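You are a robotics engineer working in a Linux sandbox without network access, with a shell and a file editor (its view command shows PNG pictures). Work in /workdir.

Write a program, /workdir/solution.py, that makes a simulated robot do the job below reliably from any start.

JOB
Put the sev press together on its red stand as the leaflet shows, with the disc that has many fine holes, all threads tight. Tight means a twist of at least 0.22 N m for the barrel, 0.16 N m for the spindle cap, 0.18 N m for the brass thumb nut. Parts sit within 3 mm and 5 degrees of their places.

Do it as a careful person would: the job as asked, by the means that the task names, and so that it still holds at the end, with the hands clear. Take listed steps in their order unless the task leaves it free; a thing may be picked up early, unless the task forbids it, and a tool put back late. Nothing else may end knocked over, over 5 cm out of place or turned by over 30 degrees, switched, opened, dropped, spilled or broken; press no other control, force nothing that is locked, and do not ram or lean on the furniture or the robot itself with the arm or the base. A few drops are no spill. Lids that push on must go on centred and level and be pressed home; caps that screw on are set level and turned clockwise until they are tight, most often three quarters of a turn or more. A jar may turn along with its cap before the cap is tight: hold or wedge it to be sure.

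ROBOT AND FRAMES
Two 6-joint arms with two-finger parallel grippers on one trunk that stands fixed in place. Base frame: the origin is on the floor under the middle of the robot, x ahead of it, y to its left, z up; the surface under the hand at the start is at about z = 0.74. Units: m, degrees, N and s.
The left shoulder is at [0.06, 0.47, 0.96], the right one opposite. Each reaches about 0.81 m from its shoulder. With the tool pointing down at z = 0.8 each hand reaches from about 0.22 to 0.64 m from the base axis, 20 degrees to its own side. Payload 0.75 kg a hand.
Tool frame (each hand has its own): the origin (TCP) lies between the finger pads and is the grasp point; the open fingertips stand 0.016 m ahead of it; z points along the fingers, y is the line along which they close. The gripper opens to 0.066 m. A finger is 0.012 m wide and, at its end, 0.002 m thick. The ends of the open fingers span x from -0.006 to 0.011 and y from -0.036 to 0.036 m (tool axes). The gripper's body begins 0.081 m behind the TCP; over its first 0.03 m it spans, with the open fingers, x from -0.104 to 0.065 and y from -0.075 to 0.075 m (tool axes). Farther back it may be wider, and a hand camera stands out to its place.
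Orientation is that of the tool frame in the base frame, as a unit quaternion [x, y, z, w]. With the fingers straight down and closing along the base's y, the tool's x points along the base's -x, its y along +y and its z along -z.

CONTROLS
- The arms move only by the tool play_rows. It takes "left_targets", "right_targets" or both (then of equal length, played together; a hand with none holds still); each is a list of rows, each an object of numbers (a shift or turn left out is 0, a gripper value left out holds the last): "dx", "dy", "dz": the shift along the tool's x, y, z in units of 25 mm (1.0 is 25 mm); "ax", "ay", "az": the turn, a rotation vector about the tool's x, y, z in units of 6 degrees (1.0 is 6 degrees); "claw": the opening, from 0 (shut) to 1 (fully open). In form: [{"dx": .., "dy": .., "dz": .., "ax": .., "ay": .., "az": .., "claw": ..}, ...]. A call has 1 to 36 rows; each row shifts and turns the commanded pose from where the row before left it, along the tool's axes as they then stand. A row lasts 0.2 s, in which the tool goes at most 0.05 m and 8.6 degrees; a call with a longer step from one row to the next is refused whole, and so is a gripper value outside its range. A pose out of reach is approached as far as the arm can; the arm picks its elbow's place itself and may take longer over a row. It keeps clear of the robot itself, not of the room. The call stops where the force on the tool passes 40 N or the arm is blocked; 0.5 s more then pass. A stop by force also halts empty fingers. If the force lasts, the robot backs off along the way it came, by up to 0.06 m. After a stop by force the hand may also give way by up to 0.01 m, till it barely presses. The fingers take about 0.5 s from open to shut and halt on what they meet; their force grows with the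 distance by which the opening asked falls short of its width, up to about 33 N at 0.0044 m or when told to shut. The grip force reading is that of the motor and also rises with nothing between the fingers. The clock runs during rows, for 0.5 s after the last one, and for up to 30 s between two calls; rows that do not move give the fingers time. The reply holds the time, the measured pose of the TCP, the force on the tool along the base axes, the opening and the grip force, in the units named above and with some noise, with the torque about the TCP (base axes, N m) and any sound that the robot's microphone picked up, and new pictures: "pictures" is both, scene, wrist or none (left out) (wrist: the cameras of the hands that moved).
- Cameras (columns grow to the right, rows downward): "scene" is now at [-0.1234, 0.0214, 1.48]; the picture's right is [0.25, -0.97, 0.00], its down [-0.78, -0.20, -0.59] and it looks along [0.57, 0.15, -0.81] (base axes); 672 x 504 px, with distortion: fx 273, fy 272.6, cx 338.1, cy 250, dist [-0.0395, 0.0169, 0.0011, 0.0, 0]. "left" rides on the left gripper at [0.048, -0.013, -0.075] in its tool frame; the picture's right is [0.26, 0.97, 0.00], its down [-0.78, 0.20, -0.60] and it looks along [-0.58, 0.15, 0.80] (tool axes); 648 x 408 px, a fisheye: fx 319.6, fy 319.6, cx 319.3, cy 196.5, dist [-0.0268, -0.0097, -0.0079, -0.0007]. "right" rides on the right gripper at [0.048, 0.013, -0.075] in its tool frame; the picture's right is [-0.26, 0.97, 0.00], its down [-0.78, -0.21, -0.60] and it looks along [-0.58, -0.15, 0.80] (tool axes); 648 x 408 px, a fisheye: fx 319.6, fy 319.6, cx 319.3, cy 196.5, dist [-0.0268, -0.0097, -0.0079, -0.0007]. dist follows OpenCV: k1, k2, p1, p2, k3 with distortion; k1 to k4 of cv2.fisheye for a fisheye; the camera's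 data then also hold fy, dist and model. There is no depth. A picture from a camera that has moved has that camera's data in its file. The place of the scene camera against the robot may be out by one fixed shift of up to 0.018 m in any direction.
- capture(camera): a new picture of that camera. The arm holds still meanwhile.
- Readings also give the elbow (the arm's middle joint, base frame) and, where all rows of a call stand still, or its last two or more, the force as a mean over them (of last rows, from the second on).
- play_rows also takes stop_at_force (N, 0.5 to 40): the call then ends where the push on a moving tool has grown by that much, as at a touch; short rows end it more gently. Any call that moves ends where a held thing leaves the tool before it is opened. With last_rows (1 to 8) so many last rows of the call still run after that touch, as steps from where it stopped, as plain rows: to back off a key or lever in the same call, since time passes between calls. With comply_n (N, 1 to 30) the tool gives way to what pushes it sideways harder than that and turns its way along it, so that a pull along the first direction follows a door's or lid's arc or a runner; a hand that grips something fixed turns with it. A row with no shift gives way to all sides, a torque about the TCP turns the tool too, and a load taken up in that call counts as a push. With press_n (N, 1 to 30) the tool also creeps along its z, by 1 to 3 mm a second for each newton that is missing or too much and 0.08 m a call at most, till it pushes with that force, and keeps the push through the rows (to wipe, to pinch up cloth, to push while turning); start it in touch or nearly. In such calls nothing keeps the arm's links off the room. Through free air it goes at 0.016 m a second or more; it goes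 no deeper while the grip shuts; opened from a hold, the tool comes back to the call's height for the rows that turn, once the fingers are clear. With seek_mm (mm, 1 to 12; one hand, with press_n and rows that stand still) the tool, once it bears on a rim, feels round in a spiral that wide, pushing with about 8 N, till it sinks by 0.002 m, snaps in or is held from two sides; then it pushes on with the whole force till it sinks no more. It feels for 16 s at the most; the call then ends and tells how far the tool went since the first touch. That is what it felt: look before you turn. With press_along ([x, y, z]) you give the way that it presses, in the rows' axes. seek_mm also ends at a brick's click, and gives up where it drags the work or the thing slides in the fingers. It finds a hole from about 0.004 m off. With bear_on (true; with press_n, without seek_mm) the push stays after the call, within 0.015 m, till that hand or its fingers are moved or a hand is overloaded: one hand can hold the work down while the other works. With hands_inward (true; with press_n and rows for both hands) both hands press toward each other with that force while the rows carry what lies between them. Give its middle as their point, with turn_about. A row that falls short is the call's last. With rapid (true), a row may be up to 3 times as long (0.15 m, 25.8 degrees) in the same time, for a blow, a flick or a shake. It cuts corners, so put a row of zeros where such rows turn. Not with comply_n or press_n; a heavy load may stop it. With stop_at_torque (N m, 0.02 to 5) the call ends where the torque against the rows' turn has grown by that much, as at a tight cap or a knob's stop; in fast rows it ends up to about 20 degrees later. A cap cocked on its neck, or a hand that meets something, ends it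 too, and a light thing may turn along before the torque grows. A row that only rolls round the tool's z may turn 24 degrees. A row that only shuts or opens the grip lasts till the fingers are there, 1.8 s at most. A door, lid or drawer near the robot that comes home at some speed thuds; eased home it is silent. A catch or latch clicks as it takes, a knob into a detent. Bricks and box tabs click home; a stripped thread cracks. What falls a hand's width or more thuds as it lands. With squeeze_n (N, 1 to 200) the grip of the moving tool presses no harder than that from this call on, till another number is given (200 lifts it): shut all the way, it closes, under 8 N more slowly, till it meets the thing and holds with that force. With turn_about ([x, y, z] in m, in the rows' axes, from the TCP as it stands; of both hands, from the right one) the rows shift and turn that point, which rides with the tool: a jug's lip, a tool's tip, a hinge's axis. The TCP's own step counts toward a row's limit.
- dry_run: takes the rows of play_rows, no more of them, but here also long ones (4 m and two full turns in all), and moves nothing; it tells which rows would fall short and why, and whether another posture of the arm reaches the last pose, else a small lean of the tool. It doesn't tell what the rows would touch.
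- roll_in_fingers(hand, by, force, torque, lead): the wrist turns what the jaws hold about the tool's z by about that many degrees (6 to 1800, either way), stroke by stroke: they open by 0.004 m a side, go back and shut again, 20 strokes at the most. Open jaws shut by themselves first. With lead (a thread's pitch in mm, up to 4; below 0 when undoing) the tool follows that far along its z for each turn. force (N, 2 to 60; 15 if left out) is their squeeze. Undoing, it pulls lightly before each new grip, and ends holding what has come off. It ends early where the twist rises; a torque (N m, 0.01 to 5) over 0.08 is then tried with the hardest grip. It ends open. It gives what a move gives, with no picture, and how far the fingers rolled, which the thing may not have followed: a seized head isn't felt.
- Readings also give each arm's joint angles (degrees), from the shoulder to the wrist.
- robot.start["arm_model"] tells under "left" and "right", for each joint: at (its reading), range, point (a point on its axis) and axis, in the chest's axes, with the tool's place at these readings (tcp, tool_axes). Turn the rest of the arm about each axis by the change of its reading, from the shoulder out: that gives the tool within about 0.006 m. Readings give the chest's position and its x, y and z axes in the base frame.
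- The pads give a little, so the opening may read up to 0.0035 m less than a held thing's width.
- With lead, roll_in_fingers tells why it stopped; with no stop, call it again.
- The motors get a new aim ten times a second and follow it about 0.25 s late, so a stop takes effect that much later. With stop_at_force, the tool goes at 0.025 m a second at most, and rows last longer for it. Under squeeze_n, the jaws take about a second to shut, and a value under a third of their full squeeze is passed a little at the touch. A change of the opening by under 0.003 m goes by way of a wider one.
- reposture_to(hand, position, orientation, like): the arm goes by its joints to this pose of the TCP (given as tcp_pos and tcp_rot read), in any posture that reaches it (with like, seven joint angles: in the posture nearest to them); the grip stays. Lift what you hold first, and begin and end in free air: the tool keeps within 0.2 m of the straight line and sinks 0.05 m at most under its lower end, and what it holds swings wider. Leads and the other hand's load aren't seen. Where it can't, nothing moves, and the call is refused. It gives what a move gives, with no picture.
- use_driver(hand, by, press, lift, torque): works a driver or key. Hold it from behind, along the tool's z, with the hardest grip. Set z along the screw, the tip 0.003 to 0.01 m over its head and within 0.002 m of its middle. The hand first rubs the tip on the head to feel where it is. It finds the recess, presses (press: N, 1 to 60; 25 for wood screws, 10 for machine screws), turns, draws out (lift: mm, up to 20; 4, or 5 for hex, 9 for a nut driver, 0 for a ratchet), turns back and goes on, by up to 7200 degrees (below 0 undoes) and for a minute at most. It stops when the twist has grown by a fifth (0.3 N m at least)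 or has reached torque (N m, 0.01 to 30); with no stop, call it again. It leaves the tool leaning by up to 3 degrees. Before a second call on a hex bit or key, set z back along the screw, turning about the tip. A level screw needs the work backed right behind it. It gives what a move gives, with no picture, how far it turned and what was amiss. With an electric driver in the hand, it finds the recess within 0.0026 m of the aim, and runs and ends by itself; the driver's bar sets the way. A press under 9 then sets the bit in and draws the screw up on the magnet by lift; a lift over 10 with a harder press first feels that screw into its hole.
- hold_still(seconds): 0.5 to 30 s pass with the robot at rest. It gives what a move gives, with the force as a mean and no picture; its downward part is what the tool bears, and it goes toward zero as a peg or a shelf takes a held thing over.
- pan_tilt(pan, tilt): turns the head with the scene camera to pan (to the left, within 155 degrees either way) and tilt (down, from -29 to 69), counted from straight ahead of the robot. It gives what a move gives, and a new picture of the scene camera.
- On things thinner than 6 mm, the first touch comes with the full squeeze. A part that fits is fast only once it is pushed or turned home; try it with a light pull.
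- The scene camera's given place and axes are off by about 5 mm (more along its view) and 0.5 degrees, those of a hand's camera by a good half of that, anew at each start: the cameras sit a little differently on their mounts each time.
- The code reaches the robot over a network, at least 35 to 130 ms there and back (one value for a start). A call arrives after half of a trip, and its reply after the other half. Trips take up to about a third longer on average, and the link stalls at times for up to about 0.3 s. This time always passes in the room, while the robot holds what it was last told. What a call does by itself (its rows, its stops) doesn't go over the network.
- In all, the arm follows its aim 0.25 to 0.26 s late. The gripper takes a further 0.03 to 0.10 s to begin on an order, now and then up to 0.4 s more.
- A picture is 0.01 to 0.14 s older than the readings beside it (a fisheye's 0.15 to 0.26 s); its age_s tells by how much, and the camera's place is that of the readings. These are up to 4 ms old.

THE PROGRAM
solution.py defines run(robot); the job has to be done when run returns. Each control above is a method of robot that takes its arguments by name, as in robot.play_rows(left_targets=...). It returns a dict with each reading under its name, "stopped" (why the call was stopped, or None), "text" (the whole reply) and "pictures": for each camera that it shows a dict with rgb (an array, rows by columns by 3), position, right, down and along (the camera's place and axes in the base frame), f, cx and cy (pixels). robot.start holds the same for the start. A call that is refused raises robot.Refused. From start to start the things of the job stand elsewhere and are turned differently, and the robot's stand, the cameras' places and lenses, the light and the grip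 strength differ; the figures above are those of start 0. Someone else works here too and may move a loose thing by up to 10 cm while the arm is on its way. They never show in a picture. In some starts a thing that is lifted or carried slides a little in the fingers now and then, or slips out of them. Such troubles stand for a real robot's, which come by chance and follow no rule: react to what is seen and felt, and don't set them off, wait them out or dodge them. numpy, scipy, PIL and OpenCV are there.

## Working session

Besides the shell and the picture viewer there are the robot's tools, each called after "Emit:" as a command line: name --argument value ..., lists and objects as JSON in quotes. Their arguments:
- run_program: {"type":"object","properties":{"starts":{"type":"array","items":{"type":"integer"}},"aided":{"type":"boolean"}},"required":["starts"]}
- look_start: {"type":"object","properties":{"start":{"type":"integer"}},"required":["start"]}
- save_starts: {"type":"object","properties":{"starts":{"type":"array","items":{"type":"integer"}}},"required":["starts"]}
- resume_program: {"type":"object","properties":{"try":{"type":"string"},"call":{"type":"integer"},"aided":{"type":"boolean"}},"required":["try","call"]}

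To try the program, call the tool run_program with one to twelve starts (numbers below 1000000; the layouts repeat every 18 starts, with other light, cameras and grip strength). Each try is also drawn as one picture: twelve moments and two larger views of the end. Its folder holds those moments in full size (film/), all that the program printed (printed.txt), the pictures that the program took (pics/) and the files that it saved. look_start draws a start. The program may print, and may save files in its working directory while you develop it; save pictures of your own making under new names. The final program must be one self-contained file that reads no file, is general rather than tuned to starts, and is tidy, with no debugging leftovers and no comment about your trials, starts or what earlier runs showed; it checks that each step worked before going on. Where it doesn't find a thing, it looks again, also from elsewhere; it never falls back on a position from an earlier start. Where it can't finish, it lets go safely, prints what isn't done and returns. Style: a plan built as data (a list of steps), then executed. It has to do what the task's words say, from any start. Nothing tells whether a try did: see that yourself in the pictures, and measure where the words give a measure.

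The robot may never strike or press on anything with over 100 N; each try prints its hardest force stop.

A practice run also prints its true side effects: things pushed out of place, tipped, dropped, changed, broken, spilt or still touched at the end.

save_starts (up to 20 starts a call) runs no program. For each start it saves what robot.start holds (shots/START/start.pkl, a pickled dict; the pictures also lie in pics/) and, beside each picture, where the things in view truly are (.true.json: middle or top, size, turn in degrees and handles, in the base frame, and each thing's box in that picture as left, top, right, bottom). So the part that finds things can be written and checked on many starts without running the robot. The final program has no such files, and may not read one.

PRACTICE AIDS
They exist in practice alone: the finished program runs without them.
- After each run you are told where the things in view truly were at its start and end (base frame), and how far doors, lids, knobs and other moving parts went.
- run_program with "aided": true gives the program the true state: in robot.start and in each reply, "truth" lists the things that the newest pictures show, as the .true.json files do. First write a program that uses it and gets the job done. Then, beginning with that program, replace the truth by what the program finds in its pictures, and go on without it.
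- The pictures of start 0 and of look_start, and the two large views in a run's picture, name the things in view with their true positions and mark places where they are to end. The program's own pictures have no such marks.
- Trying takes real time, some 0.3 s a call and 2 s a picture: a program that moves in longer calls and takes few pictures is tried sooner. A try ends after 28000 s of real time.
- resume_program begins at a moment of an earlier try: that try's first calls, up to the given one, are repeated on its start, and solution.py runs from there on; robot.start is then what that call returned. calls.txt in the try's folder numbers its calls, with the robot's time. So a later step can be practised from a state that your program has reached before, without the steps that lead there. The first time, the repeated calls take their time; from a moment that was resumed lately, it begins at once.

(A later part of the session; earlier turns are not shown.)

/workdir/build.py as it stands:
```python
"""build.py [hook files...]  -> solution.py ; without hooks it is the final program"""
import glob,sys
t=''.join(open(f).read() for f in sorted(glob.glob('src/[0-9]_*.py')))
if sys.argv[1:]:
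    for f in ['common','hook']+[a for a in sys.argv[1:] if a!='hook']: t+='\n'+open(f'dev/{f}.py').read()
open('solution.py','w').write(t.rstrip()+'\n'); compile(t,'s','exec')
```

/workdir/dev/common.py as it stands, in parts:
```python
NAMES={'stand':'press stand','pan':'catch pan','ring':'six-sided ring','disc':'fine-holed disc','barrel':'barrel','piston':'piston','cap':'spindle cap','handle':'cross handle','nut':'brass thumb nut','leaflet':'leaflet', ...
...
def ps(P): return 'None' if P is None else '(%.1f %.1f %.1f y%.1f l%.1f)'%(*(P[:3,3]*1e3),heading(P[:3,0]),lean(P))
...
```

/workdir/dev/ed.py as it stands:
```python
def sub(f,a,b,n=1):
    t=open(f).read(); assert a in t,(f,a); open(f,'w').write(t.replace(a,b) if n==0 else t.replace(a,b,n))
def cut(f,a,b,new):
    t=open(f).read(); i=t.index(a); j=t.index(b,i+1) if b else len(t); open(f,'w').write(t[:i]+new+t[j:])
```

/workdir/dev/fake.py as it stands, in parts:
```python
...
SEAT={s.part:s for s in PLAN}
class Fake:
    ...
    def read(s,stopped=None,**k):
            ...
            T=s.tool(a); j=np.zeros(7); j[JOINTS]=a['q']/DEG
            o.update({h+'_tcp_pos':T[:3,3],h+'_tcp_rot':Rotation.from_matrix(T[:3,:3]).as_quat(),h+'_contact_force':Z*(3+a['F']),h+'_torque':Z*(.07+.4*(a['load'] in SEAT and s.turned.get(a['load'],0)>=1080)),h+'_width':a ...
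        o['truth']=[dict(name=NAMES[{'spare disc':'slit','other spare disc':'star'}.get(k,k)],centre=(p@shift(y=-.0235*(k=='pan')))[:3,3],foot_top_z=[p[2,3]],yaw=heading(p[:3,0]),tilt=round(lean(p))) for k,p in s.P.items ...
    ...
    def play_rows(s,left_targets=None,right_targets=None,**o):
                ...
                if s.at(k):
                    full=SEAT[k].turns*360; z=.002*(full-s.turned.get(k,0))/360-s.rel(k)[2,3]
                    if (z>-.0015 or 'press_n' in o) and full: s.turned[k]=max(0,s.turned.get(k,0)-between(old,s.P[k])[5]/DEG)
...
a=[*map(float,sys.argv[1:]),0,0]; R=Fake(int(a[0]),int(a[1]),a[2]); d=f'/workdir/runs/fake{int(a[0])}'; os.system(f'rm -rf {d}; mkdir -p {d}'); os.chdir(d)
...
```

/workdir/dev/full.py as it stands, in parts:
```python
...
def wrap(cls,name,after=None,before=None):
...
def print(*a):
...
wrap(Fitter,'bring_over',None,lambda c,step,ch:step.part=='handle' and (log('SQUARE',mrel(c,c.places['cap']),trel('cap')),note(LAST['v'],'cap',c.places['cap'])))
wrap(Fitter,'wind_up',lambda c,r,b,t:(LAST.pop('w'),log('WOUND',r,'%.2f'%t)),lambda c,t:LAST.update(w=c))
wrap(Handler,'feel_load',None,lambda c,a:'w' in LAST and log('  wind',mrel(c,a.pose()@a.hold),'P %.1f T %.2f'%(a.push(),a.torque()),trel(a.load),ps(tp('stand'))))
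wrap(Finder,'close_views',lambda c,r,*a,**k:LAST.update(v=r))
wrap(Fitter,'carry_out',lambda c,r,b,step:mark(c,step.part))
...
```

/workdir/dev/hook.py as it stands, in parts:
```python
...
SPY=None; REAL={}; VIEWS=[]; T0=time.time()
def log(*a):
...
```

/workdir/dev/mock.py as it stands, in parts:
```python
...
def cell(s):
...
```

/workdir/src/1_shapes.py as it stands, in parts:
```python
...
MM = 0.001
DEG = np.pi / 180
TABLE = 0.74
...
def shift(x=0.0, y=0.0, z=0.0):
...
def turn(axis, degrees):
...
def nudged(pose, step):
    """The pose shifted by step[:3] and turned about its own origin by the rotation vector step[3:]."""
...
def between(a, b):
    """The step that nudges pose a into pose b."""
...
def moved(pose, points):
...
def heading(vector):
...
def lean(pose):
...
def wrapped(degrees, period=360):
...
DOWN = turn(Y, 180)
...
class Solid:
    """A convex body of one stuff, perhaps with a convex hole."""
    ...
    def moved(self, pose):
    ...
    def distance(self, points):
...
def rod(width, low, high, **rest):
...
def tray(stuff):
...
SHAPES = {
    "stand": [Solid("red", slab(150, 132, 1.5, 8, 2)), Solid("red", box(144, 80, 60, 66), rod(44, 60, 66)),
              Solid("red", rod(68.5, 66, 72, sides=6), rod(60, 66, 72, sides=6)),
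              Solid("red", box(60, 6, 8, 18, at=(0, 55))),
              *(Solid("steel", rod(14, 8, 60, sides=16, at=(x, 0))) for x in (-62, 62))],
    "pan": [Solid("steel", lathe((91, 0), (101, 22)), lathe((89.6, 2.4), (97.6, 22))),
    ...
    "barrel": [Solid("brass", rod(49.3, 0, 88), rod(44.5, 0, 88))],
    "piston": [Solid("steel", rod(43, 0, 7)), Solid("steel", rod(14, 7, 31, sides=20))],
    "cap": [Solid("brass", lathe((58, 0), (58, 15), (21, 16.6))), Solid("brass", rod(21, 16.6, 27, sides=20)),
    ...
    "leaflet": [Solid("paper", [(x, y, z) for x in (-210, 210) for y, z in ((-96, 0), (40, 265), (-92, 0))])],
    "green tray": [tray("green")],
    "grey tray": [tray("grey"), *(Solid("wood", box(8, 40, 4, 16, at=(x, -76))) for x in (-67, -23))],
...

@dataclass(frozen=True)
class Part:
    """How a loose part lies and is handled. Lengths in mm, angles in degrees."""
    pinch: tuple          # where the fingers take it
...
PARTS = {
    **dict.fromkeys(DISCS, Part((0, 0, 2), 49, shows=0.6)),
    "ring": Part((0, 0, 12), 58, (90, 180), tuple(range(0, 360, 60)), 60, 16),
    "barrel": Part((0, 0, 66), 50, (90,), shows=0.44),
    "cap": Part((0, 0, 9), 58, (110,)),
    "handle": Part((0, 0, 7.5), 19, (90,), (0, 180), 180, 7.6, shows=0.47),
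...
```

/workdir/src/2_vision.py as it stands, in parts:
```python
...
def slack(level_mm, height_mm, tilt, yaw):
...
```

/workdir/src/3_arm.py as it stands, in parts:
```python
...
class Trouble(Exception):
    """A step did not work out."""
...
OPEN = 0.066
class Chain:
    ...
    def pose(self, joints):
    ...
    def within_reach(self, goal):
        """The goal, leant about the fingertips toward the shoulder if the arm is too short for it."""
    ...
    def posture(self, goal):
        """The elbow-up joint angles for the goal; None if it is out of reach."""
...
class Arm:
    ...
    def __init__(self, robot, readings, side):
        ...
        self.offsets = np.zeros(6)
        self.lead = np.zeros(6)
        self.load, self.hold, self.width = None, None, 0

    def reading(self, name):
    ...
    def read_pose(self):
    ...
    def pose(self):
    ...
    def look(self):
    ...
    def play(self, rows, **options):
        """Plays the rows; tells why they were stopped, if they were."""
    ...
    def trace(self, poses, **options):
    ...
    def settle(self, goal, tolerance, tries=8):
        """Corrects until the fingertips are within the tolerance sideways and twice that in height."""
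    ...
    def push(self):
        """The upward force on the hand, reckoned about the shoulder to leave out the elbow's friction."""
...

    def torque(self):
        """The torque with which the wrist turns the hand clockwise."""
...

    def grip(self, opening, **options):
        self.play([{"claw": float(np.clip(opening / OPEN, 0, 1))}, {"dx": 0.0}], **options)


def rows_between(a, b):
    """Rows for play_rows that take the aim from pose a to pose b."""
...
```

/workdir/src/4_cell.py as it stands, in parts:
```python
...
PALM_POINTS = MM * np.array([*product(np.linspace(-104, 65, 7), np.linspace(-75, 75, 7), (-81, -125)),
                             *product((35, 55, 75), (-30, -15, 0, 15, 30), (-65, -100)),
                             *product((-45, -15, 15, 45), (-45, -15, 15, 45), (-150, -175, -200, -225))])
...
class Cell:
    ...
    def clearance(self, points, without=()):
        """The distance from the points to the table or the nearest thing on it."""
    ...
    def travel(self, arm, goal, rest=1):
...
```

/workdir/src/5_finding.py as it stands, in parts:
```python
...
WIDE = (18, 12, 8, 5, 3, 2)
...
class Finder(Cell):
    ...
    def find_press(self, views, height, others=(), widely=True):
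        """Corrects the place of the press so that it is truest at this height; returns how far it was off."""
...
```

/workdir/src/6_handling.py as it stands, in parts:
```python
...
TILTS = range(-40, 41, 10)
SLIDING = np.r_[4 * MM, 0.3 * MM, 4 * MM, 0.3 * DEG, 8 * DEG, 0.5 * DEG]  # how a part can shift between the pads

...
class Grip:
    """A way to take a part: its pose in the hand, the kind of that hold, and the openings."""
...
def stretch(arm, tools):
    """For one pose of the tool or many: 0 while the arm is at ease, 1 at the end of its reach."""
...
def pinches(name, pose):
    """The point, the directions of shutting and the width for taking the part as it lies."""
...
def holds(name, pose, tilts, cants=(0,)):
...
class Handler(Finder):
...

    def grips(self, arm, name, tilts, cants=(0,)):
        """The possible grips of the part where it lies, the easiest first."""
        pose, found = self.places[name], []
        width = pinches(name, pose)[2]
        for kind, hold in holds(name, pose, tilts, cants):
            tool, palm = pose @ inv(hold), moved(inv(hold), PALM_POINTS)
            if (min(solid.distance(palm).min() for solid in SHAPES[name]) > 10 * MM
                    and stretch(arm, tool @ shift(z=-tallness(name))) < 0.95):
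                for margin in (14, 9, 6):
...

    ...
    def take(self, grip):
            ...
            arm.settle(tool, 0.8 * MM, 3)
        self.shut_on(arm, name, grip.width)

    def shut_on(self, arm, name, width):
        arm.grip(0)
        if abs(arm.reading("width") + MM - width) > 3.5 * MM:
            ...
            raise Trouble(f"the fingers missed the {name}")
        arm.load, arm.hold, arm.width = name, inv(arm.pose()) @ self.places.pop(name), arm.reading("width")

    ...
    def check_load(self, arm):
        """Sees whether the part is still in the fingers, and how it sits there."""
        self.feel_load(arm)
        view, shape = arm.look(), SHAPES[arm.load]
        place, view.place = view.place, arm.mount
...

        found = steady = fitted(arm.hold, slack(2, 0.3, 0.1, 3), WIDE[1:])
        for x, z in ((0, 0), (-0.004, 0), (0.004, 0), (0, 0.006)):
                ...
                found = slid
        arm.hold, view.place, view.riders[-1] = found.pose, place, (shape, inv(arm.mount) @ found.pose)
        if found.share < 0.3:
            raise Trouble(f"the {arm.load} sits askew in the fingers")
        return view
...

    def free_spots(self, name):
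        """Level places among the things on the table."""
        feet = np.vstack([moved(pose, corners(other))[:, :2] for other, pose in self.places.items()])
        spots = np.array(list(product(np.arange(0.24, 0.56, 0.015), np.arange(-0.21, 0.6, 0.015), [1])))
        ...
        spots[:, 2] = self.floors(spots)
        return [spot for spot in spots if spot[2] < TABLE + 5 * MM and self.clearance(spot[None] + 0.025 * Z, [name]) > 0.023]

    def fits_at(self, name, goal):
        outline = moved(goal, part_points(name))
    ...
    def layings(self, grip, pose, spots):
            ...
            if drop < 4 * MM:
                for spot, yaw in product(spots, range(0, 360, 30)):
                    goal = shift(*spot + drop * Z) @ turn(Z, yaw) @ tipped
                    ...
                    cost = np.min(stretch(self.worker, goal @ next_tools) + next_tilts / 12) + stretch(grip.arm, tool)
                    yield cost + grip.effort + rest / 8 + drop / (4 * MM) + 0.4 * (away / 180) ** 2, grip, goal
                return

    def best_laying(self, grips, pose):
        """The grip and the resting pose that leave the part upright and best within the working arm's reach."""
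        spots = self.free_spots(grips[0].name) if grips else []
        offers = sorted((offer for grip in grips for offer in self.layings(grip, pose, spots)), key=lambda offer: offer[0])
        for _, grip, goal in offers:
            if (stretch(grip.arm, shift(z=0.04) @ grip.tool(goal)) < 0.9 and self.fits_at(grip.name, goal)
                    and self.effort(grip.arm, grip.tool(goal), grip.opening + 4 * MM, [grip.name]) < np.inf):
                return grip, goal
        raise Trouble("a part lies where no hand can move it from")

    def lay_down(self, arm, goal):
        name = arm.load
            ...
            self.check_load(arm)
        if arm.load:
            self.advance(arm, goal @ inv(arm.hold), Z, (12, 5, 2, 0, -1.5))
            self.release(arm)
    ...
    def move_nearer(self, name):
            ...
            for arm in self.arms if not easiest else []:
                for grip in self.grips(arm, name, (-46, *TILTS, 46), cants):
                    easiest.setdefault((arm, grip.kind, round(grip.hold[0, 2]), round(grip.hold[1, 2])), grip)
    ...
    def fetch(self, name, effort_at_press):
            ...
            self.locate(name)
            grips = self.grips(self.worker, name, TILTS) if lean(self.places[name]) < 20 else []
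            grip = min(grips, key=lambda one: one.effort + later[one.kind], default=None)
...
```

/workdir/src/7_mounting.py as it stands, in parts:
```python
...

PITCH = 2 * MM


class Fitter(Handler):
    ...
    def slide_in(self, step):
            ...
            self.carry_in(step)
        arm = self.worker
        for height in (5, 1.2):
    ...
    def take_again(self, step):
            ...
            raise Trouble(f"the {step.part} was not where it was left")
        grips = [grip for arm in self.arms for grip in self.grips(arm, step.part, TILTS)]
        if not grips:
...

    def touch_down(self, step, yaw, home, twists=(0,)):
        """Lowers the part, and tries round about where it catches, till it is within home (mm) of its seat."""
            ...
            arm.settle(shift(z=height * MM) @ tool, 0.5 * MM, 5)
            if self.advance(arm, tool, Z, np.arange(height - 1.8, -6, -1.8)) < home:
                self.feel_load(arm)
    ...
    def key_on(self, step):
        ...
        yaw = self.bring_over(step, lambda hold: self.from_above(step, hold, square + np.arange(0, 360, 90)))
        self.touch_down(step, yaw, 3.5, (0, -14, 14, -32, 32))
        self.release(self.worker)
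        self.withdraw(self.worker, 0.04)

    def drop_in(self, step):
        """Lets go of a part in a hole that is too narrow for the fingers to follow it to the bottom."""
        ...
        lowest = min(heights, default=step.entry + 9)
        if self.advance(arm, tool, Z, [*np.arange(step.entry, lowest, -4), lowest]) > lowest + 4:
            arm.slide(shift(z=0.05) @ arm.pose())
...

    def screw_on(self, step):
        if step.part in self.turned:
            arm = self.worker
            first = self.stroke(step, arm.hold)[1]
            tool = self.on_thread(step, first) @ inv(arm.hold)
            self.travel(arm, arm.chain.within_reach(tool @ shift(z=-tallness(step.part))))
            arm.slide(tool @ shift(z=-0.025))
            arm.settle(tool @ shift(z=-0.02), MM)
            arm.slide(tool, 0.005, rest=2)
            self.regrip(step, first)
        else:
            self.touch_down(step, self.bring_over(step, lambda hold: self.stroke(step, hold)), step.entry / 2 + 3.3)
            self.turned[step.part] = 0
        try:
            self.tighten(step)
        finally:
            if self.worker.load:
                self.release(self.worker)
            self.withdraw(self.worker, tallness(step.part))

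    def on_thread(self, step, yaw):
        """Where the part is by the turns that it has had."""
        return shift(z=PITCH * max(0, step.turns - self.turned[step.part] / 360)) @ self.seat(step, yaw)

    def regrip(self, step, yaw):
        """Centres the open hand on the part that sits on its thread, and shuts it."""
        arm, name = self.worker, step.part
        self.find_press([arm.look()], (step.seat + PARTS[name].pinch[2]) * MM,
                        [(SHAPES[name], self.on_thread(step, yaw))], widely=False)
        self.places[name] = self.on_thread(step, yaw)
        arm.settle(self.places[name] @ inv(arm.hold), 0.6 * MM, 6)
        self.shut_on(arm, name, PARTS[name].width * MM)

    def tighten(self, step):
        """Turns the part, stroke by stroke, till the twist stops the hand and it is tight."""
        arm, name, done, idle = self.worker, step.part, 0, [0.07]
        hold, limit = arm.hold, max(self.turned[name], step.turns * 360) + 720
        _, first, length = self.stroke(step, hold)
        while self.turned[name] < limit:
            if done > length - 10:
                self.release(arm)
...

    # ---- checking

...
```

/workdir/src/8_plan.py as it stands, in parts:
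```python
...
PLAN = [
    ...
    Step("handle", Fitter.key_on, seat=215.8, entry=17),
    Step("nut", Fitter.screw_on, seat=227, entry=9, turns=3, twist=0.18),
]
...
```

```bash
cd /workdir && export OPENBLAS_NUM_THREADS=1; cp -r src /tmp/src_017; cat > /tmp/e.py <<'E'
exec(open('dev/ed.py').read())
f='src/1_shapes.py'
sub(f,'''    "green tray": [tray("green")],''','''    "green tray": [tray("green"), *(Solid("wood", rod(22, 4, 17.5, sides=12, at=(x, -72))) for x in (-78, 0, 78))],''')
sub(f,'rod(14, 7, 31, sides=20)','rod(14, 7, 31.5, sides=20)')
sub(f,'rod(43, 0, 7)','rod(43.3, 0, 7)')

f='src/3_arm.py'
sub(f,'''        self.lead = np.zeros(6)
        self.load,''','''        self.lead = np.zeros(6)
        self.idle_torques = [0.06]
        self.load,''')
cut(f,'    def torque(self):','    def grip(','''    def wrist_torque(self):
        return -self.read_pose()[:3, 2] @ self.reading("torque")

    def torque(self):
        """The torque with which the hand turns its load clockwise, beyond what it takes to turn freely."""
        return self.wrist_torque() - np.median(self.idle_torques[-15:])

''')
sub(f,'''    def grip(self, opening, **options):
        self.play([{"claw": float(np.clip(opening / OPEN, 0, 1))}, {"dx": 0.0}], **options)''','''    def grip(self, opening):
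        self.play([{"claw": float(np.clip(opening / OPEN, 0, 1))}, {"dx": 0.0}])''')

f='src/6_handling.py'
cut(f,'SLIDING = ','\n\n@dataclass','')
sub(f,'''        self.shut_on(arm, name, grip.width)

    def shut_on(self, arm, name, width):
''','''        self.shut_on(arm, name, grip.width, grip.hold)

    def shut_on(self, arm, name, width, hold):
        """Shuts the fingers, which centre the part and square it up to the hold that was meant."""
''')
sub(f,'''        arm.load, arm.hold, arm.width = name, inv(arm.pose()) @ self.places.pop(name), arm.reading("width")''',
'''        arm.load, arm.width = name, arm.reading("width")
        arm.hold = nudged(hold, between(hold, inv(arm.pose()) @ self.places.pop(name)) * (1, 0, 1, 0, 1, 0))
        if lean(arm.pose() @ hold) < 20 and name != "pan":
            arm.hold[1, 3] = hold[1, 3]''')
sub(f,'''
        if lean(arm.pose() @ hold) < 20 and name != "pan":
            arm.hold[1, 3] = hold[1, 3]''','')
cut(f,'        found = steady = fitted(','        arm.hold, view.place, view.riders','''        found = steady = fitted(arm.hold, np.r_[1.2 * MM, 0.6 * MM, 0.3 * MM, 0.1 * DEG, 0.1 * DEG, 2 * DEG], WIDE[2:])
        down, droop = -arm.pose()[2, :3], 8 if arm.load == "pan" else 0.1
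        for slide in (0, 3 * MM, 6 * MM):
            leeway = np.r_[0.5 * MM, 0.3 * MM, 3 * MM, 0.1 * DEG, droop * DEG, 0.5 * DEG]
            slid = fitted(shift(*slide * down) @ arm.hold, leeway, WIDE)
            sunk = between(arm.hold, slid.pose)[:3] @ down
            if sunk > MM and slid.share > max(found.share, steady.share + 0.12) and slid.seen > steady.seen:
                found = slid
''')
sub(f,'if found.share < 0.3:\n            raise Trouble(f"the {arm.load} sits','if found.share < PARTS[arm.load].shows - 0.25:\n            raise Trouble(f"the {arm.load} sits')
cut(f,'    def free_spots(','        feet =','''    def free_spots(self, name):
        """Level places among the things on the table, each with a cost for being hemmed in."""
''')
cut(f,'        return [spot for spot in spots if spot[2]','    def fits_at','''        loose = PARTS.keys() & self.places.keys() - {name}
        for spot in spots[spots[:, 2] < TABLE + 5 * MM]:
            column = spot + np.outer((0.02, 0.1, 0.2), Z)
            if self.clearance(spot[None] + 0.025 * Z, [name]) > 0.023:
                yield spot, 0.05 / self.distance(column, loose, 0.09) + 0.2 / self.distance(column, ["stand", *self.mounted], 0.15)

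''')
sub(f,'for spot, yaw in product(spots, range(0, 360, 30)):','for (spot, hemmed), yaw in product(spots, range(0, 360, 30)):')
sub(f,'''                    yield cost + grip.effort +''','''                    yield cost + hemmed + grip.effort +''')
sub(f,'spots = self.free_spots(grips[0].name) if grips else []','spots = list(self.free_spots(grips[0].name)) if grips else []')
cut(f,'''            if (stretch(grip.arm, shift(z=0.04) @ grip.tool(goal))''','''                return grip, goal''','''            above = shift(z=0.04) @ grip.tool(goal)
            if (stretch(grip.arm, above) < 0.9 and grip.arm.chain.posture(above) is not None and self.fits_at(grip.name, goal)
                    and self.effort(grip.arm, grip.tool(goal), grip.opening + 4 * MM, [grip.name]) < np.inf):
''')
sub(f,'''and stretch(arm, tool @ shift(z=-tallness(name))) < 0.95):''','''and stretch(arm, above) < 0.95 and arm.chain.posture(above) is not None):''')
sub(f,'''            tool, palm = pose @ inv(hold), moved(inv(hold), PALM_POINTS)
''','''            tool, palm = pose @ inv(hold), moved(inv(hold), PALM_POINTS)
            above = tool @ shift(z=-tallness(name))
''')

f='src/7_mounting.py'
sub(f,'PITCH = 2 * MM\n','THREAD = 6 * MM  # how far each of the three threads runs\nFELT = 0.08      # N m from which the hand feels that something resists its turning\nKEY_PLAY = 9     # degrees that the handle turns to either side on its square\n')
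cut(f,'    def touch_down(','        arm = self.worker','''    def touch_down(self, step, yaw, home, deepest=-6, twists=(0,)):
        """Lowers the part, and tries round about where it catches, till it is within home (mm) of its seat."""
''')
sub(f,'np.arange(height - 1.8, -6, -1.8)) < home:','[*np.arange(height - 1.8, deepest, -1.8), deepest]) < home:')
sub(f,'''        self.touch_down(step, yaw, 3.5, (0, -14, 14, -32, 32))
''','''        self.touch_down(step, yaw, 3.5, twists=(0, -14, 14, -32, 32))
        self.square_up(step)
''')
sub(f,'''    def drop_in(self, step):''','''    def square_up(self, step):
        """Turns the handle till it bears on the square's corners, and from there back to the middle of its play."""
        start = self.held_yaw(step)
        for _ in range(4 * KEY_PLAY):
            if self.nudge_round(0.8) > FELT and self.nudge_round(0.1) > FELT:
                self.nudge_round(-KEY_PLAY)
                return
        self.nudge_round(wrapped(self.held_yaw(step) - start))

    def drop_in(self, step):''')
cut(f,'        if self.advance(arm, tool, Z, [*np.arange(step.entry, lowest','        self.feel_load(arm)\n        self.release(arm, 5','''        inside = max(lowest, step.entry - 10)
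        self.touch_down(step, yaw, inside + 4, inside)
        self.advance(arm, shift(z=between(arm.pose(), tool)[2]) @ arm.pose(), Z, np.arange(lowest, inside, 4)[::-1])
''')
cut(f,'    def screw_on(','    # ---- checking','''    def screw_on(self, step):
        """Starts the part on its thread, then takes it anew in the best grip for turning, and tightens it."""
        name = step.part
        if name not in self.turned:
            self.touch_down(step, self.bring_over(step, lambda hold: self.stroke(step, hold)), step.entry / 2 + 3.3)
            self.turned[name] = 0
            self.run_down(step, self.stroke(step, self.worker.hold)[2])
            self.release(self.worker)
            self.withdraw(self.worker, tallness(name))
        arm = self.worker
        hold = min(dict(holds(name, np.eye(4), TILTS)).values(), key=lambda one: self.stroke(step, one)[0])
        tool = self.on_thread(step, self.stroke(step, hold)[1]) @ inv(hold)
        self.travel(arm, arm.chain.within_reach(tool @ shift(z=-tallness(name))))
        arm.slide(tool @ shift(z=-0.025))
        arm.settle(tool @ shift(z=-0.025), MM)
        arm.slide(tool, 0.005, rest=2)
        self.tighten(step, hold)
        self.withdraw(arm, tallness(name))

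    def on_thread(self, step, yaw):
        """Where the part is by the turns that it has had."""
        return shift(z=THREAD * max(0, 1 - self.turned[step.part] / (step.turns * 360))) @ self.seat(step, yaw)

    def regrip(self, step, yaw, hold):
        """Centres the open hand on the part that sits on its thread, and shuts it."""
        arm, name = self.worker, step.part
        self.find_press([arm.look()], (step.seat + PARTS[name].pinch[2]) * MM,
                        [(SHAPES[name], self.on_thread(step, yaw))], widely=False)
        self.places[name] = self.on_thread(step, yaw)
        arm.settle(self.places[name] @ inv(hold), 0.6 * MM, 6)
        self.shut_on(arm, name, PARTS[name].width * MM, hold)

    def tighten(self, step, hold):
        """Turns the part, stroke by stroke, till it has borne its twist and a margin in two grips.

        The margin shrinks from grip to grip, since weak fingers slip at little more than that twist.
        """
        arm, borne = self.worker, [0]
        _, first, length = self.stroke(step, hold)
        while self.turned[step.part] < (step.turns + 3) * 360 and len(borne) < 10:
            self.regrip(step, first, hold)
            before = self.turned[step.part]
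            torque = self.run_down(step, length)
            self.release(arm)
            borne += [torque] if torque > FELT else []
            if len(borne) > 2 and sorted(borne)[-2] > step.twist + max(0, 0.17 - 0.025 * len(borne)):
                return
            done = self.turned[step.part] - before
            way_back = np.linspace(first - done, first, int(abs(done) / 8) + 2)
            arm.trace([self.on_thread(step, yaw) @ inv(hold) for yaw in way_back], rest=2)
        raise Trouble(f"the {step.part} doesn't get tight")

    def held_yaw(self, step):
        return heading((inv(self.seat(step)) @ self.worker.pose() @ self.worker.hold)[:3, 0])

    def run_down(self, step, length):
        """One clockwise stroke, by small steps near the thread's end; returns the torque that the part bore."""
        arm, name, torque = self.worker, step.part, 0
        end = self.turned[name] + length
        while torque < FELT and not self.squeezed_out():
            free, yaw = step.turns * 360 - 60 - self.turned[name], self.held_yaw(step)
            if end - self.turned[name] < (8 if free > 10 else 30):
                break
            if self.twist(step, min(np.clip(free, 10, 60), end - self.turned[name])) or arm.torque() > FELT:
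                torque = self.wind_up(step.twist + 0.14)
            elif free > 10:
                arm.idle_torques.append(arm.wrist_torque())
            self.turned[name] += wrapped(yaw - self.held_yaw(step))
        return torque

    def squeezed_out(self):
        """True if the part has rolled to the edge of the pads."""
        return self.worker.reading("width") < self.worker.width - 1.5 * MM

    def twist(self, step, by):
        """Turns the held part clockwise about the axis of the press; tells whether a torque stopped the hand."""
        arm, yaw = self.worker, self.held_yaw(step)
        height = between(self.seat(step), arm.pose() @ arm.hold)[2] + np.clip((arm.push() - 7) / 6, -0.7, 0.7) * MM
        height = np.clip(height, *between(self.seat(step), self.on_thread(step, 0))[2] + np.array([-2, 0.5]) * MM)
        stopped = arm.trace([shift(z=height) @ self.seat(step, yaw - part) @ inv(arm.hold)
                             for part in np.linspace(0, by, int(by / 5) + 2)[1:]], stop_at_torque=0.25)
        self.feel_load(arm)
        return stopped

    def nudge_round(self, degrees):
        """Moves the aim a little clockwise about the held part's axis; returns the torque."""
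        arm = self.worker
        arm.play(rows_between(np.eye(4), arm.hold @ turn(Z, -degrees) @ inv(arm.hold)) + [{"dx": 0.0}] * 2)
        self.feel_load(arm)
        return arm.torque()

    def wind_up(self, enough):
        """Turns the held part on till the torque is enough or has stopped growing; returns what it has twice borne."""
        torques = [self.nudge_round(1), self.nudge_round(0.3)]
        while sorted(torques)[-2] < enough and len(torques) - np.argmax(torques) < 5 and not self.squeezed_out():
            torques.append(self.nudge_round(np.clip((enough - torques[-1]) / 0.04, 0.3, 1.8)))
        return sorted(torques)[-2]

''')
f='src/6_handling.py'
sub(f,'''        if arm.load:
            grip = Grip(arm, arm.load, arm.hold, (0, 0)''','''        if arm.load in self.turned:
            self.release(arm)
            self.withdraw(arm, 0.1)
        elif arm.load:
            grip = Grip(arm, arm.load, arm.hold, (0, 0)''')
f='src/8_plan.py'
sub(f,'entry=9, turns=3','entry=9, turns=6')
f='dev/full.py'
sub(f,'''wrap(Fitter,'wind_up',lambda c,r,b,t:(LAST.pop('w'),log('WOUND',r,'%.2f'%t)),lambda c,t:LAST.update(w=c))''','''def _y(k): return '%d'%SPY.truth[NAMES[k]]['yaw'] if NAMES[k] in SPY.truth else '?'
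UNDER={'barrel':'ring','cap':'barrel','nut':'cap','handle':'cap'}
def _rel(k): return '%d'%wrapped(int(_y(k))-int(_y(UNDER[k]))) if '?' not in _y(k)+_y(UNDER[k]) else '?'
wrap(Fitter,'wind_up',lambda c,r,b,t:log('WOUND',c.worker.load,'%.0f'%c.turned[c.worker.load],'%.2f'%r,'idle %.2f'%np.median(c.worker.idle_torques[-15:]),'l%.0f g%.0f dw%.1f'%(lean(c.worker.pose()@DOWN),c.worker.reading('grasp_force'),1e3*(c.worker.reading('width')-c.worker.width)),'s'+_y('stand'),*LAST.pop('w')),lambda c,t:LAST.update(w=[]))
wrap(Fitter,'square_up',lambda c,r,b,t:log('SQUARED',*LAST.pop('w')),lambda c,t:LAST.update(w=[]))
wrap(Fitter,'nudge_round',lambda c,r,b,d:LAST['w'].append('%.0f:%s'%(r*100,_rel(c.worker.load))))''')
cut(f,"wrap(Handler,'feel_load'","wrap(Finder,'close_views'",'')
f='dev/fake.py'
sub(f,"s.turned.get(a['load'],0)>=1080","s.turned.get(a['load'],0)>=SEAT[a['load']].turns*360>0")
sub(f,"z=.002*(full-s.turned.get(k,0))/360","z=.006*(full-s.turned.get(k,0))/max(full,1)")
E
python3 /tmp/e.py && python3 build.py full && (timeout 550 python3 dev/fake.py 5 > /tmp/f5.txt 2>&1 &) ; timeout 560 python3 dev/mock.py 17 2 13 | cut -c1-420; cat /tmp/f5.txt
```

```text
17 44s  | pan L0/.1 =2.0 w0,85 | ring L-20/.3 =.2 | disc L0/.0 =.0 | barrel R-30/.7 >(.42,-.02,l0) L-10/.6 =2.3 193 | piston L-10/.5 =.0 | cap R-20/.2 >(.42,-.00,l0) L-10/.3 =2.3 193 | handle R0/.9 >(.45,-.05,l50) R-10/.2 >(.42,-.02,l0) R-10/.2 >(.42,-.02,l0) R-10/.2 >(.42,-.02,l0) FAIL the handle can't be taken so that it goes into the press | nut L20/.8 >(.44,.52,l0) L0/.0 =1.5 300
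2 26s noleaf | pan L0/.2 =1.5 w0,0 | ring L-10/.1 =.1 | disc L-10/.0 =.1 | barrel R-20/.3 >(.39,.04,l0) L-10/.0 =2.7 165 | piston R-30/.6 >(.39,.04,l0) L-20/.2 =.2 | cap R-20/.2 >(.39,.04,l0) L-20/.2 =3.2 142 | handle R-20/.3 >(.39,.03,l0) L-20/.4 =.4 | nut R-20/.2 >(.39,.03,l0) L-20/.2 =4.3 105
13 39s  | pan L-10/.2 =1.9 w-35,0 | ring L-20/.3 =.2 | disc L0/.0 =.0 | barrel R-10/.1 >(.42,-.03,l0) L-10/.9 =2.3 193 | piston L-40/1.5 >(.50,.49,l0) L0/.0 =.0 | cap R-30/.7 >(.42,-.03,l0) L-10/.8 =2.3 193 | handle L20/2.6 >(.47,.43,l0) L0/.0 =.0 | nut L40/.9 >(.46,.43,l90) L40/.8 >(.53,.48,l0) L0/.0 =1.5 300
```

```bash
cd /workdir && export OPENBLAS_NUM_THREADS=1; cat > /tmp/t.py <<'E'
__name__='x'
exec(open('/workdir/dev/mock.py').read())
c=cell(17)
for st in PLAN[:6]: c.places[st.part]=c.seat(st); c.mounted.append(st.part)
print({k:ps(p) for k,p in c.places.items() if k in('stand','handle','nut','grey tray')})
for x in np.arange(.27,.56,.03):
    row=[]
    for y in np.arange(-.11,.11,.03):
        b=9.9
        for yaw in range(0,180,45):
            c.places['handle']=shift(x,y,.7441)@turn(Z,yaw)
            g=c.grips(c.left,'handle',(-30,-20,-10,0,10)); b=min([b]+[k.effort for k in g])
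        row.append('%.1f'%b)
    print('%.2f'%x,*row)
E
python3 /tmp/t.py; cat /tmp/f5.txt
```

```text
{'stand': '(444.0 196.0 740.0 y92.0 l0.0)', 'handle': '(341.5 -207.2 749.8 y-12.0 l90.0)', 'nut': '(352.0 -80.0 744.0 y-61.0 l0.0)', 'grey tray': '(439.0 -75.0 740.0 y-90.0 l0.0)'}
0.27 0.4 0.2 0.1 0.0 0.0 0.0 0.0 0.0
0.30 0.5 0.3 0.1 0.1 0.0 0.0 0.0 0.0
0.33 0.9 9.9 0.3 0.3 0.0 0.1 0.0 0.0
0.36 1.1 9.9 1.6 0.4 0.1 0.0 0.0 0.1
0.39 1.2 0.9 1.0 0.3 0.1 0.1 0.0 0.6
0.42 9.9 1.0 0.7 0.4 0.2 0.2 0.5 1.3
0.45 9.9 1.3 0.9 0.6 0.3 0.4 0.8 1.6
0.48 9.9 9.9 1.2 0.9 0.5 0.6 1.3 9.9
0.51 9.9 9.9 9.9 1.1 0.8 0.9 1.2 2.2
0.54 9.9 9.9 9.9 9.9 2.9 0.9 2.0 1.3
```

```bash
cd /workdir && export OPENBLAS_NUM_THREADS=1; cat > /tmp/e.py <<'E'
exec(open('dev/ed.py').read())
f='src/6_handling.py'
sub(f,'''    def grips(self, arm, name, tilts, cants=(0,)):
        """The possible grips of the part where it lies, the easiest first."""
        pose, found = self.places[name], []
        width = pinches(name, pose)[2]
''','''    def grips(self, arm, name, pose, tilts=TILTS, cants=(0,)):
        """The possible grips of the part at this pose, the easiest first."""
        width, found = pinches(name, pose)[2], []
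''')
sub(f,'self.grips(arm, name, (-46,','self.grips(arm, name, self.places[name], (-46,')
sub(f,'self.grips(self.worker, name, TILTS)','self.grips(self.worker, name, self.places[name])')
cut(f,'    def best_laying(','    def lay_down','''    def can_lay(self, grip, goal):
        arm, above = grip.arm, shift(z=0.04) @ grip.tool(goal)
        return (stretch(arm, above) < 0.9 and arm.chain.posture(above) is not None and self.fits_at(grip.name, goal)
                and self.effort(arm, grip.tool(goal), grip.opening + 4 * MM, [grip.name]) < np.inf)

    def best_laying(self, grips, pose):
        """The grip and the resting pose that leave the part upright and best within the working arm's reach."""
        spots = list(self.free_spots(grips[0].name)) if grips else []
        offers = sorted((offer for grip in grips for offer in self.layings(grip, pose, spots)), key=lambda offer: offer[0])
        tried = []
        for cost, grip, goal in offers:
            if all(norm(between(goal, other) / slack(40, 40, 40, 40)) > 1 for *_, other in tried) and self.can_lay(grip, goal):
                next_grips = self.grips(self.worker, grip.name, goal, (-40, -20, -10, 0, 10, 20, 40))
                effort = min([one.effort for one in next_grips] + [9 * (lean(goal) < 1)])
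                tried.append((cost + 2 * effort, grip, goal))
                if effort < 0.8 or len(tried) == 8:
                    break
        if not tried:
            raise Trouble("a part lies where no hand can move it from")
        return min(tried, key=lambda offer: offer[0])[1:]

''')
sub('src/7_mounting.py','self.grips(arm, step.part, TILTS)','self.grips(arm, step.part, self.places[step.part])')
E
python3 /tmp/e.py; cat /tmp/f5.txt; (python3 dev/mock.py 0 1 3 4 6 7 8 9 > /tmp/m1.txt &  python3 dev/mock.py 17 10 11 12 14 15 16 > /tmp/m2.txt; wait); cat /tmp/m1.txt /tmp/m2.txt | sed 's/| pan.*| barrel/b/; s/,l0)/)/g' | cut -c1-330
```

```text
0 28s  b L-10/.6 =2.3 193 | piston L-20/.4 =.2 | cap R-30/.9 >(.44,.06) L0/.3 =1.5 300 | handle L-10/2.1 >(.50,.52) L0/.0 =.1 | nut R-10/.1 >(.36,.01) L0/.1 =1.5 300
1 57s  b R-46/1.3 >(.48,.12) L0/.2 =1.5 300 | piston R-40/1.0 >(.50,.09) L-10/.2 =.0 | cap R-10/.1 >(.38,-.11) L-20/1.0 =3.2 142 | handle R0/.0 >(.36,-.09) L-20/1.2 =.2 | nut R0/.0 >(.41,-.09) L-46/2.3 >(.47,.28) L0/.0 =1.5 300
3 33s noleaf b R-20/.2 >(.32,.09) L-20/.2 =3.2 142 | piston R-20/.2 >(.32,.09) L-20/.2 =.2 | cap R-20/.4 >(.32,.09) L-20/.2 =3.3 135 | handle R-20/.4 >(.32,.09) L-20/.4 =.4 | nut L-30/.5 =4.3 105
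4 31s  b L-20/.2 =3.8 120 | piston R-20/.2 >(.32,.06) L-20/.2 =.3 | cap R-10/.1 >(.32,.03) L-20/.2 =4.3 105 | handle L-40/1.1 =.9 | nut R-10/.1 >(.32,.03) L-30/.5 =5.0 90
6 33s  b L-10/.6 =2.3 193 | piston L-30/.9 =.4 | cap R-20/.2 >(.42,-.00) L-10/.3 =2.3 193 | handle L-10/.1 =.1 | nut R-20/.2 >(.35,.07) L0/.0 =1.5 300
7 28s  b L0/.0 =1.5 300 | piston R-10/.0 >(.42,-.02) L-20/.2 =.2 | cap R-20/.2 >(.44,.01) L-10/.3 =2.3 193 | handle L-10/.4 =.1 | nut R0/.0 >(.30,-.03) L0/.3 =1.5 300
8 36s  b L-30/.5 >(.51,.39) L0/.0 =1.5 300 | piston R-10/.0 >(.42,-.03) L-20/.3 =.2 | cap R-10/.1 >(.42,-.03) L-10/.8 =2.3 193 | handle L-20/.4 =.2 | nut R-30/.6 >(.42,-.00) L-10/.3 =2.3 193
9 38s  b R-20/.4 >(.38,-.02) L0/.9 =1.5 300 | piston L-10/.8 =.0 | cap R0/.0 >(.42,-.11) L-30/1.1 >(.50,.37) L0/.0 =1.5 300 | handle L-10/.1 =.1 | nut R0/.0 >(.32,-.03) L0/.4 =1.5 300
17 41s  b R-30/.7 >(.42,-.02) L-10/.6 =2.3 193 | piston L-10/.5 =.0 | cap R-20/.2 >(.42,-.00) L-10/.3 =2.3 193 | handle R0/.9 >(.45,-.05,l50) R-10/.2 >(.42,-.03) L-20/.5 =.2 | nut L20/.8 >(.44,.52) L0/.0 =1.5 300
10 39s  b R-20/.2 >(.42,-.00) L-10/.4 =2.3 193 | piston R-30/.5 >(.42,.01) L-10/.2 =.0 | cap L-40/1.4 >(.51,.51) L0/.0 =1.5 300 | handle L0/1.5 >(.48,.42) L0/.0 =.0 | nut L-40/1.1 >(.48,.42) L0/.0 =1.5 300
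11 30s  b R-30/.4 >(.33,.13) L-20/.2 =3.3 135 | piston R-30/.5 >(.33,.13) L-20/.2 =.3 | cap R-30/.6 >(.33,.13) L-20/.3 =3.8 120 | handle R-20/.4 >(.33,.10) L20/.2 =.8 | nut L-30/.5 =4.3 105
12 38s  b L-30/1.4 >(.56,.36) L0/.0 =1.5 300 | piston R0/.0 >(.27,-.02) L-10/.0 =.2 | cap R0/.0 >(.27,-.02) L0/.0 =1.5 300 | handle R0/.0 >(.27,-.02) L-10/.1 =.7 | nut L-20/.7 =3.8 120
14 23s  b L-40/.9 >(.56,.33) L0/.0 =1.5 300 | piston L-30/.7 =.4 | cap R-20/.2 >(.44,-.02) L-10/.7 =2.3 193 | handle L-10/.3 =.1 | nut L0/.1 =1.5 300
15 49s  b R-10/.0 >(.36,-.00) L0/.4 =1.5 300 | piston R-20/.4 >(.38,.01) L-10/.0 =.0 | cap L-30/.6 >(.56,.51) L0/.0 =1.5 300 | handle L0/.0 =.0 | nut R0/.0 >(.29,-.03) L0/.2 =1.5 300
16 43s  b R0/.0 >(.32,-.05) L0/.7 =1.5 300 | piston L-10/.3 =.1 | cap R-10/.0 >(.32,-.05) L0/.6 =1.5 300 | handle L-10/.4 =.1 | nut R0/.0 >(.30,-.03) L0/.4 =1.5 300
```

```bash
cd /workdir && export OPENBLAS_NUM_THREADS=1; pkill -f fake.py; python3 build.py full; timeout 570 python3 dev/fake.py 5 2>&1 | tail -12; grep -a "WOUND\|SQUARED\|HOOKERR" runs/fake5/log.txt | cut -c1-170 | head -20
```

```text
706 The sev press is put together.
fake 5.0 cpu 229 
269 440s WOUND barrel 1079 0.40 idle 0.07 l0 g0 dw0.0 s-90 40:-75 40:-75
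276 451s WOUND barrel 1083 0.40 idle 0.07 l0 g0 dw0.0 s-90 40:-79 40:-79
430 707s WOUND cap 1078 0.40 idle 0.07 l0 g0 dw0.0 s-90 40:-147 40:-147
437 718s WOUND cap 1082 0.40 idle 0.07 l0 g0 dw0.0 s-90 40:-151 40:-151
547 867s SQUARED 0:91 0:90 0:90 0:89 0:88 0:87 0:86 0:86 0:85 0:84 0:83 0:82 0:82 0:81 0:80 0:79 0:78 0:78 0:77 0:76 0:75 0:74 0:74 0:73 0:72 0:71 0:70 0:70 0:69 0:68 0:6
691 1155s WOUND nut 2156 0.40 idle 0.07 l0 g0 dw0.0 s-90 40:179 40:179
698 1163s WOUND nut 2163 0.40 idle 0.07 l0 g0 dw0.0 s-90 40:174 40:174
```

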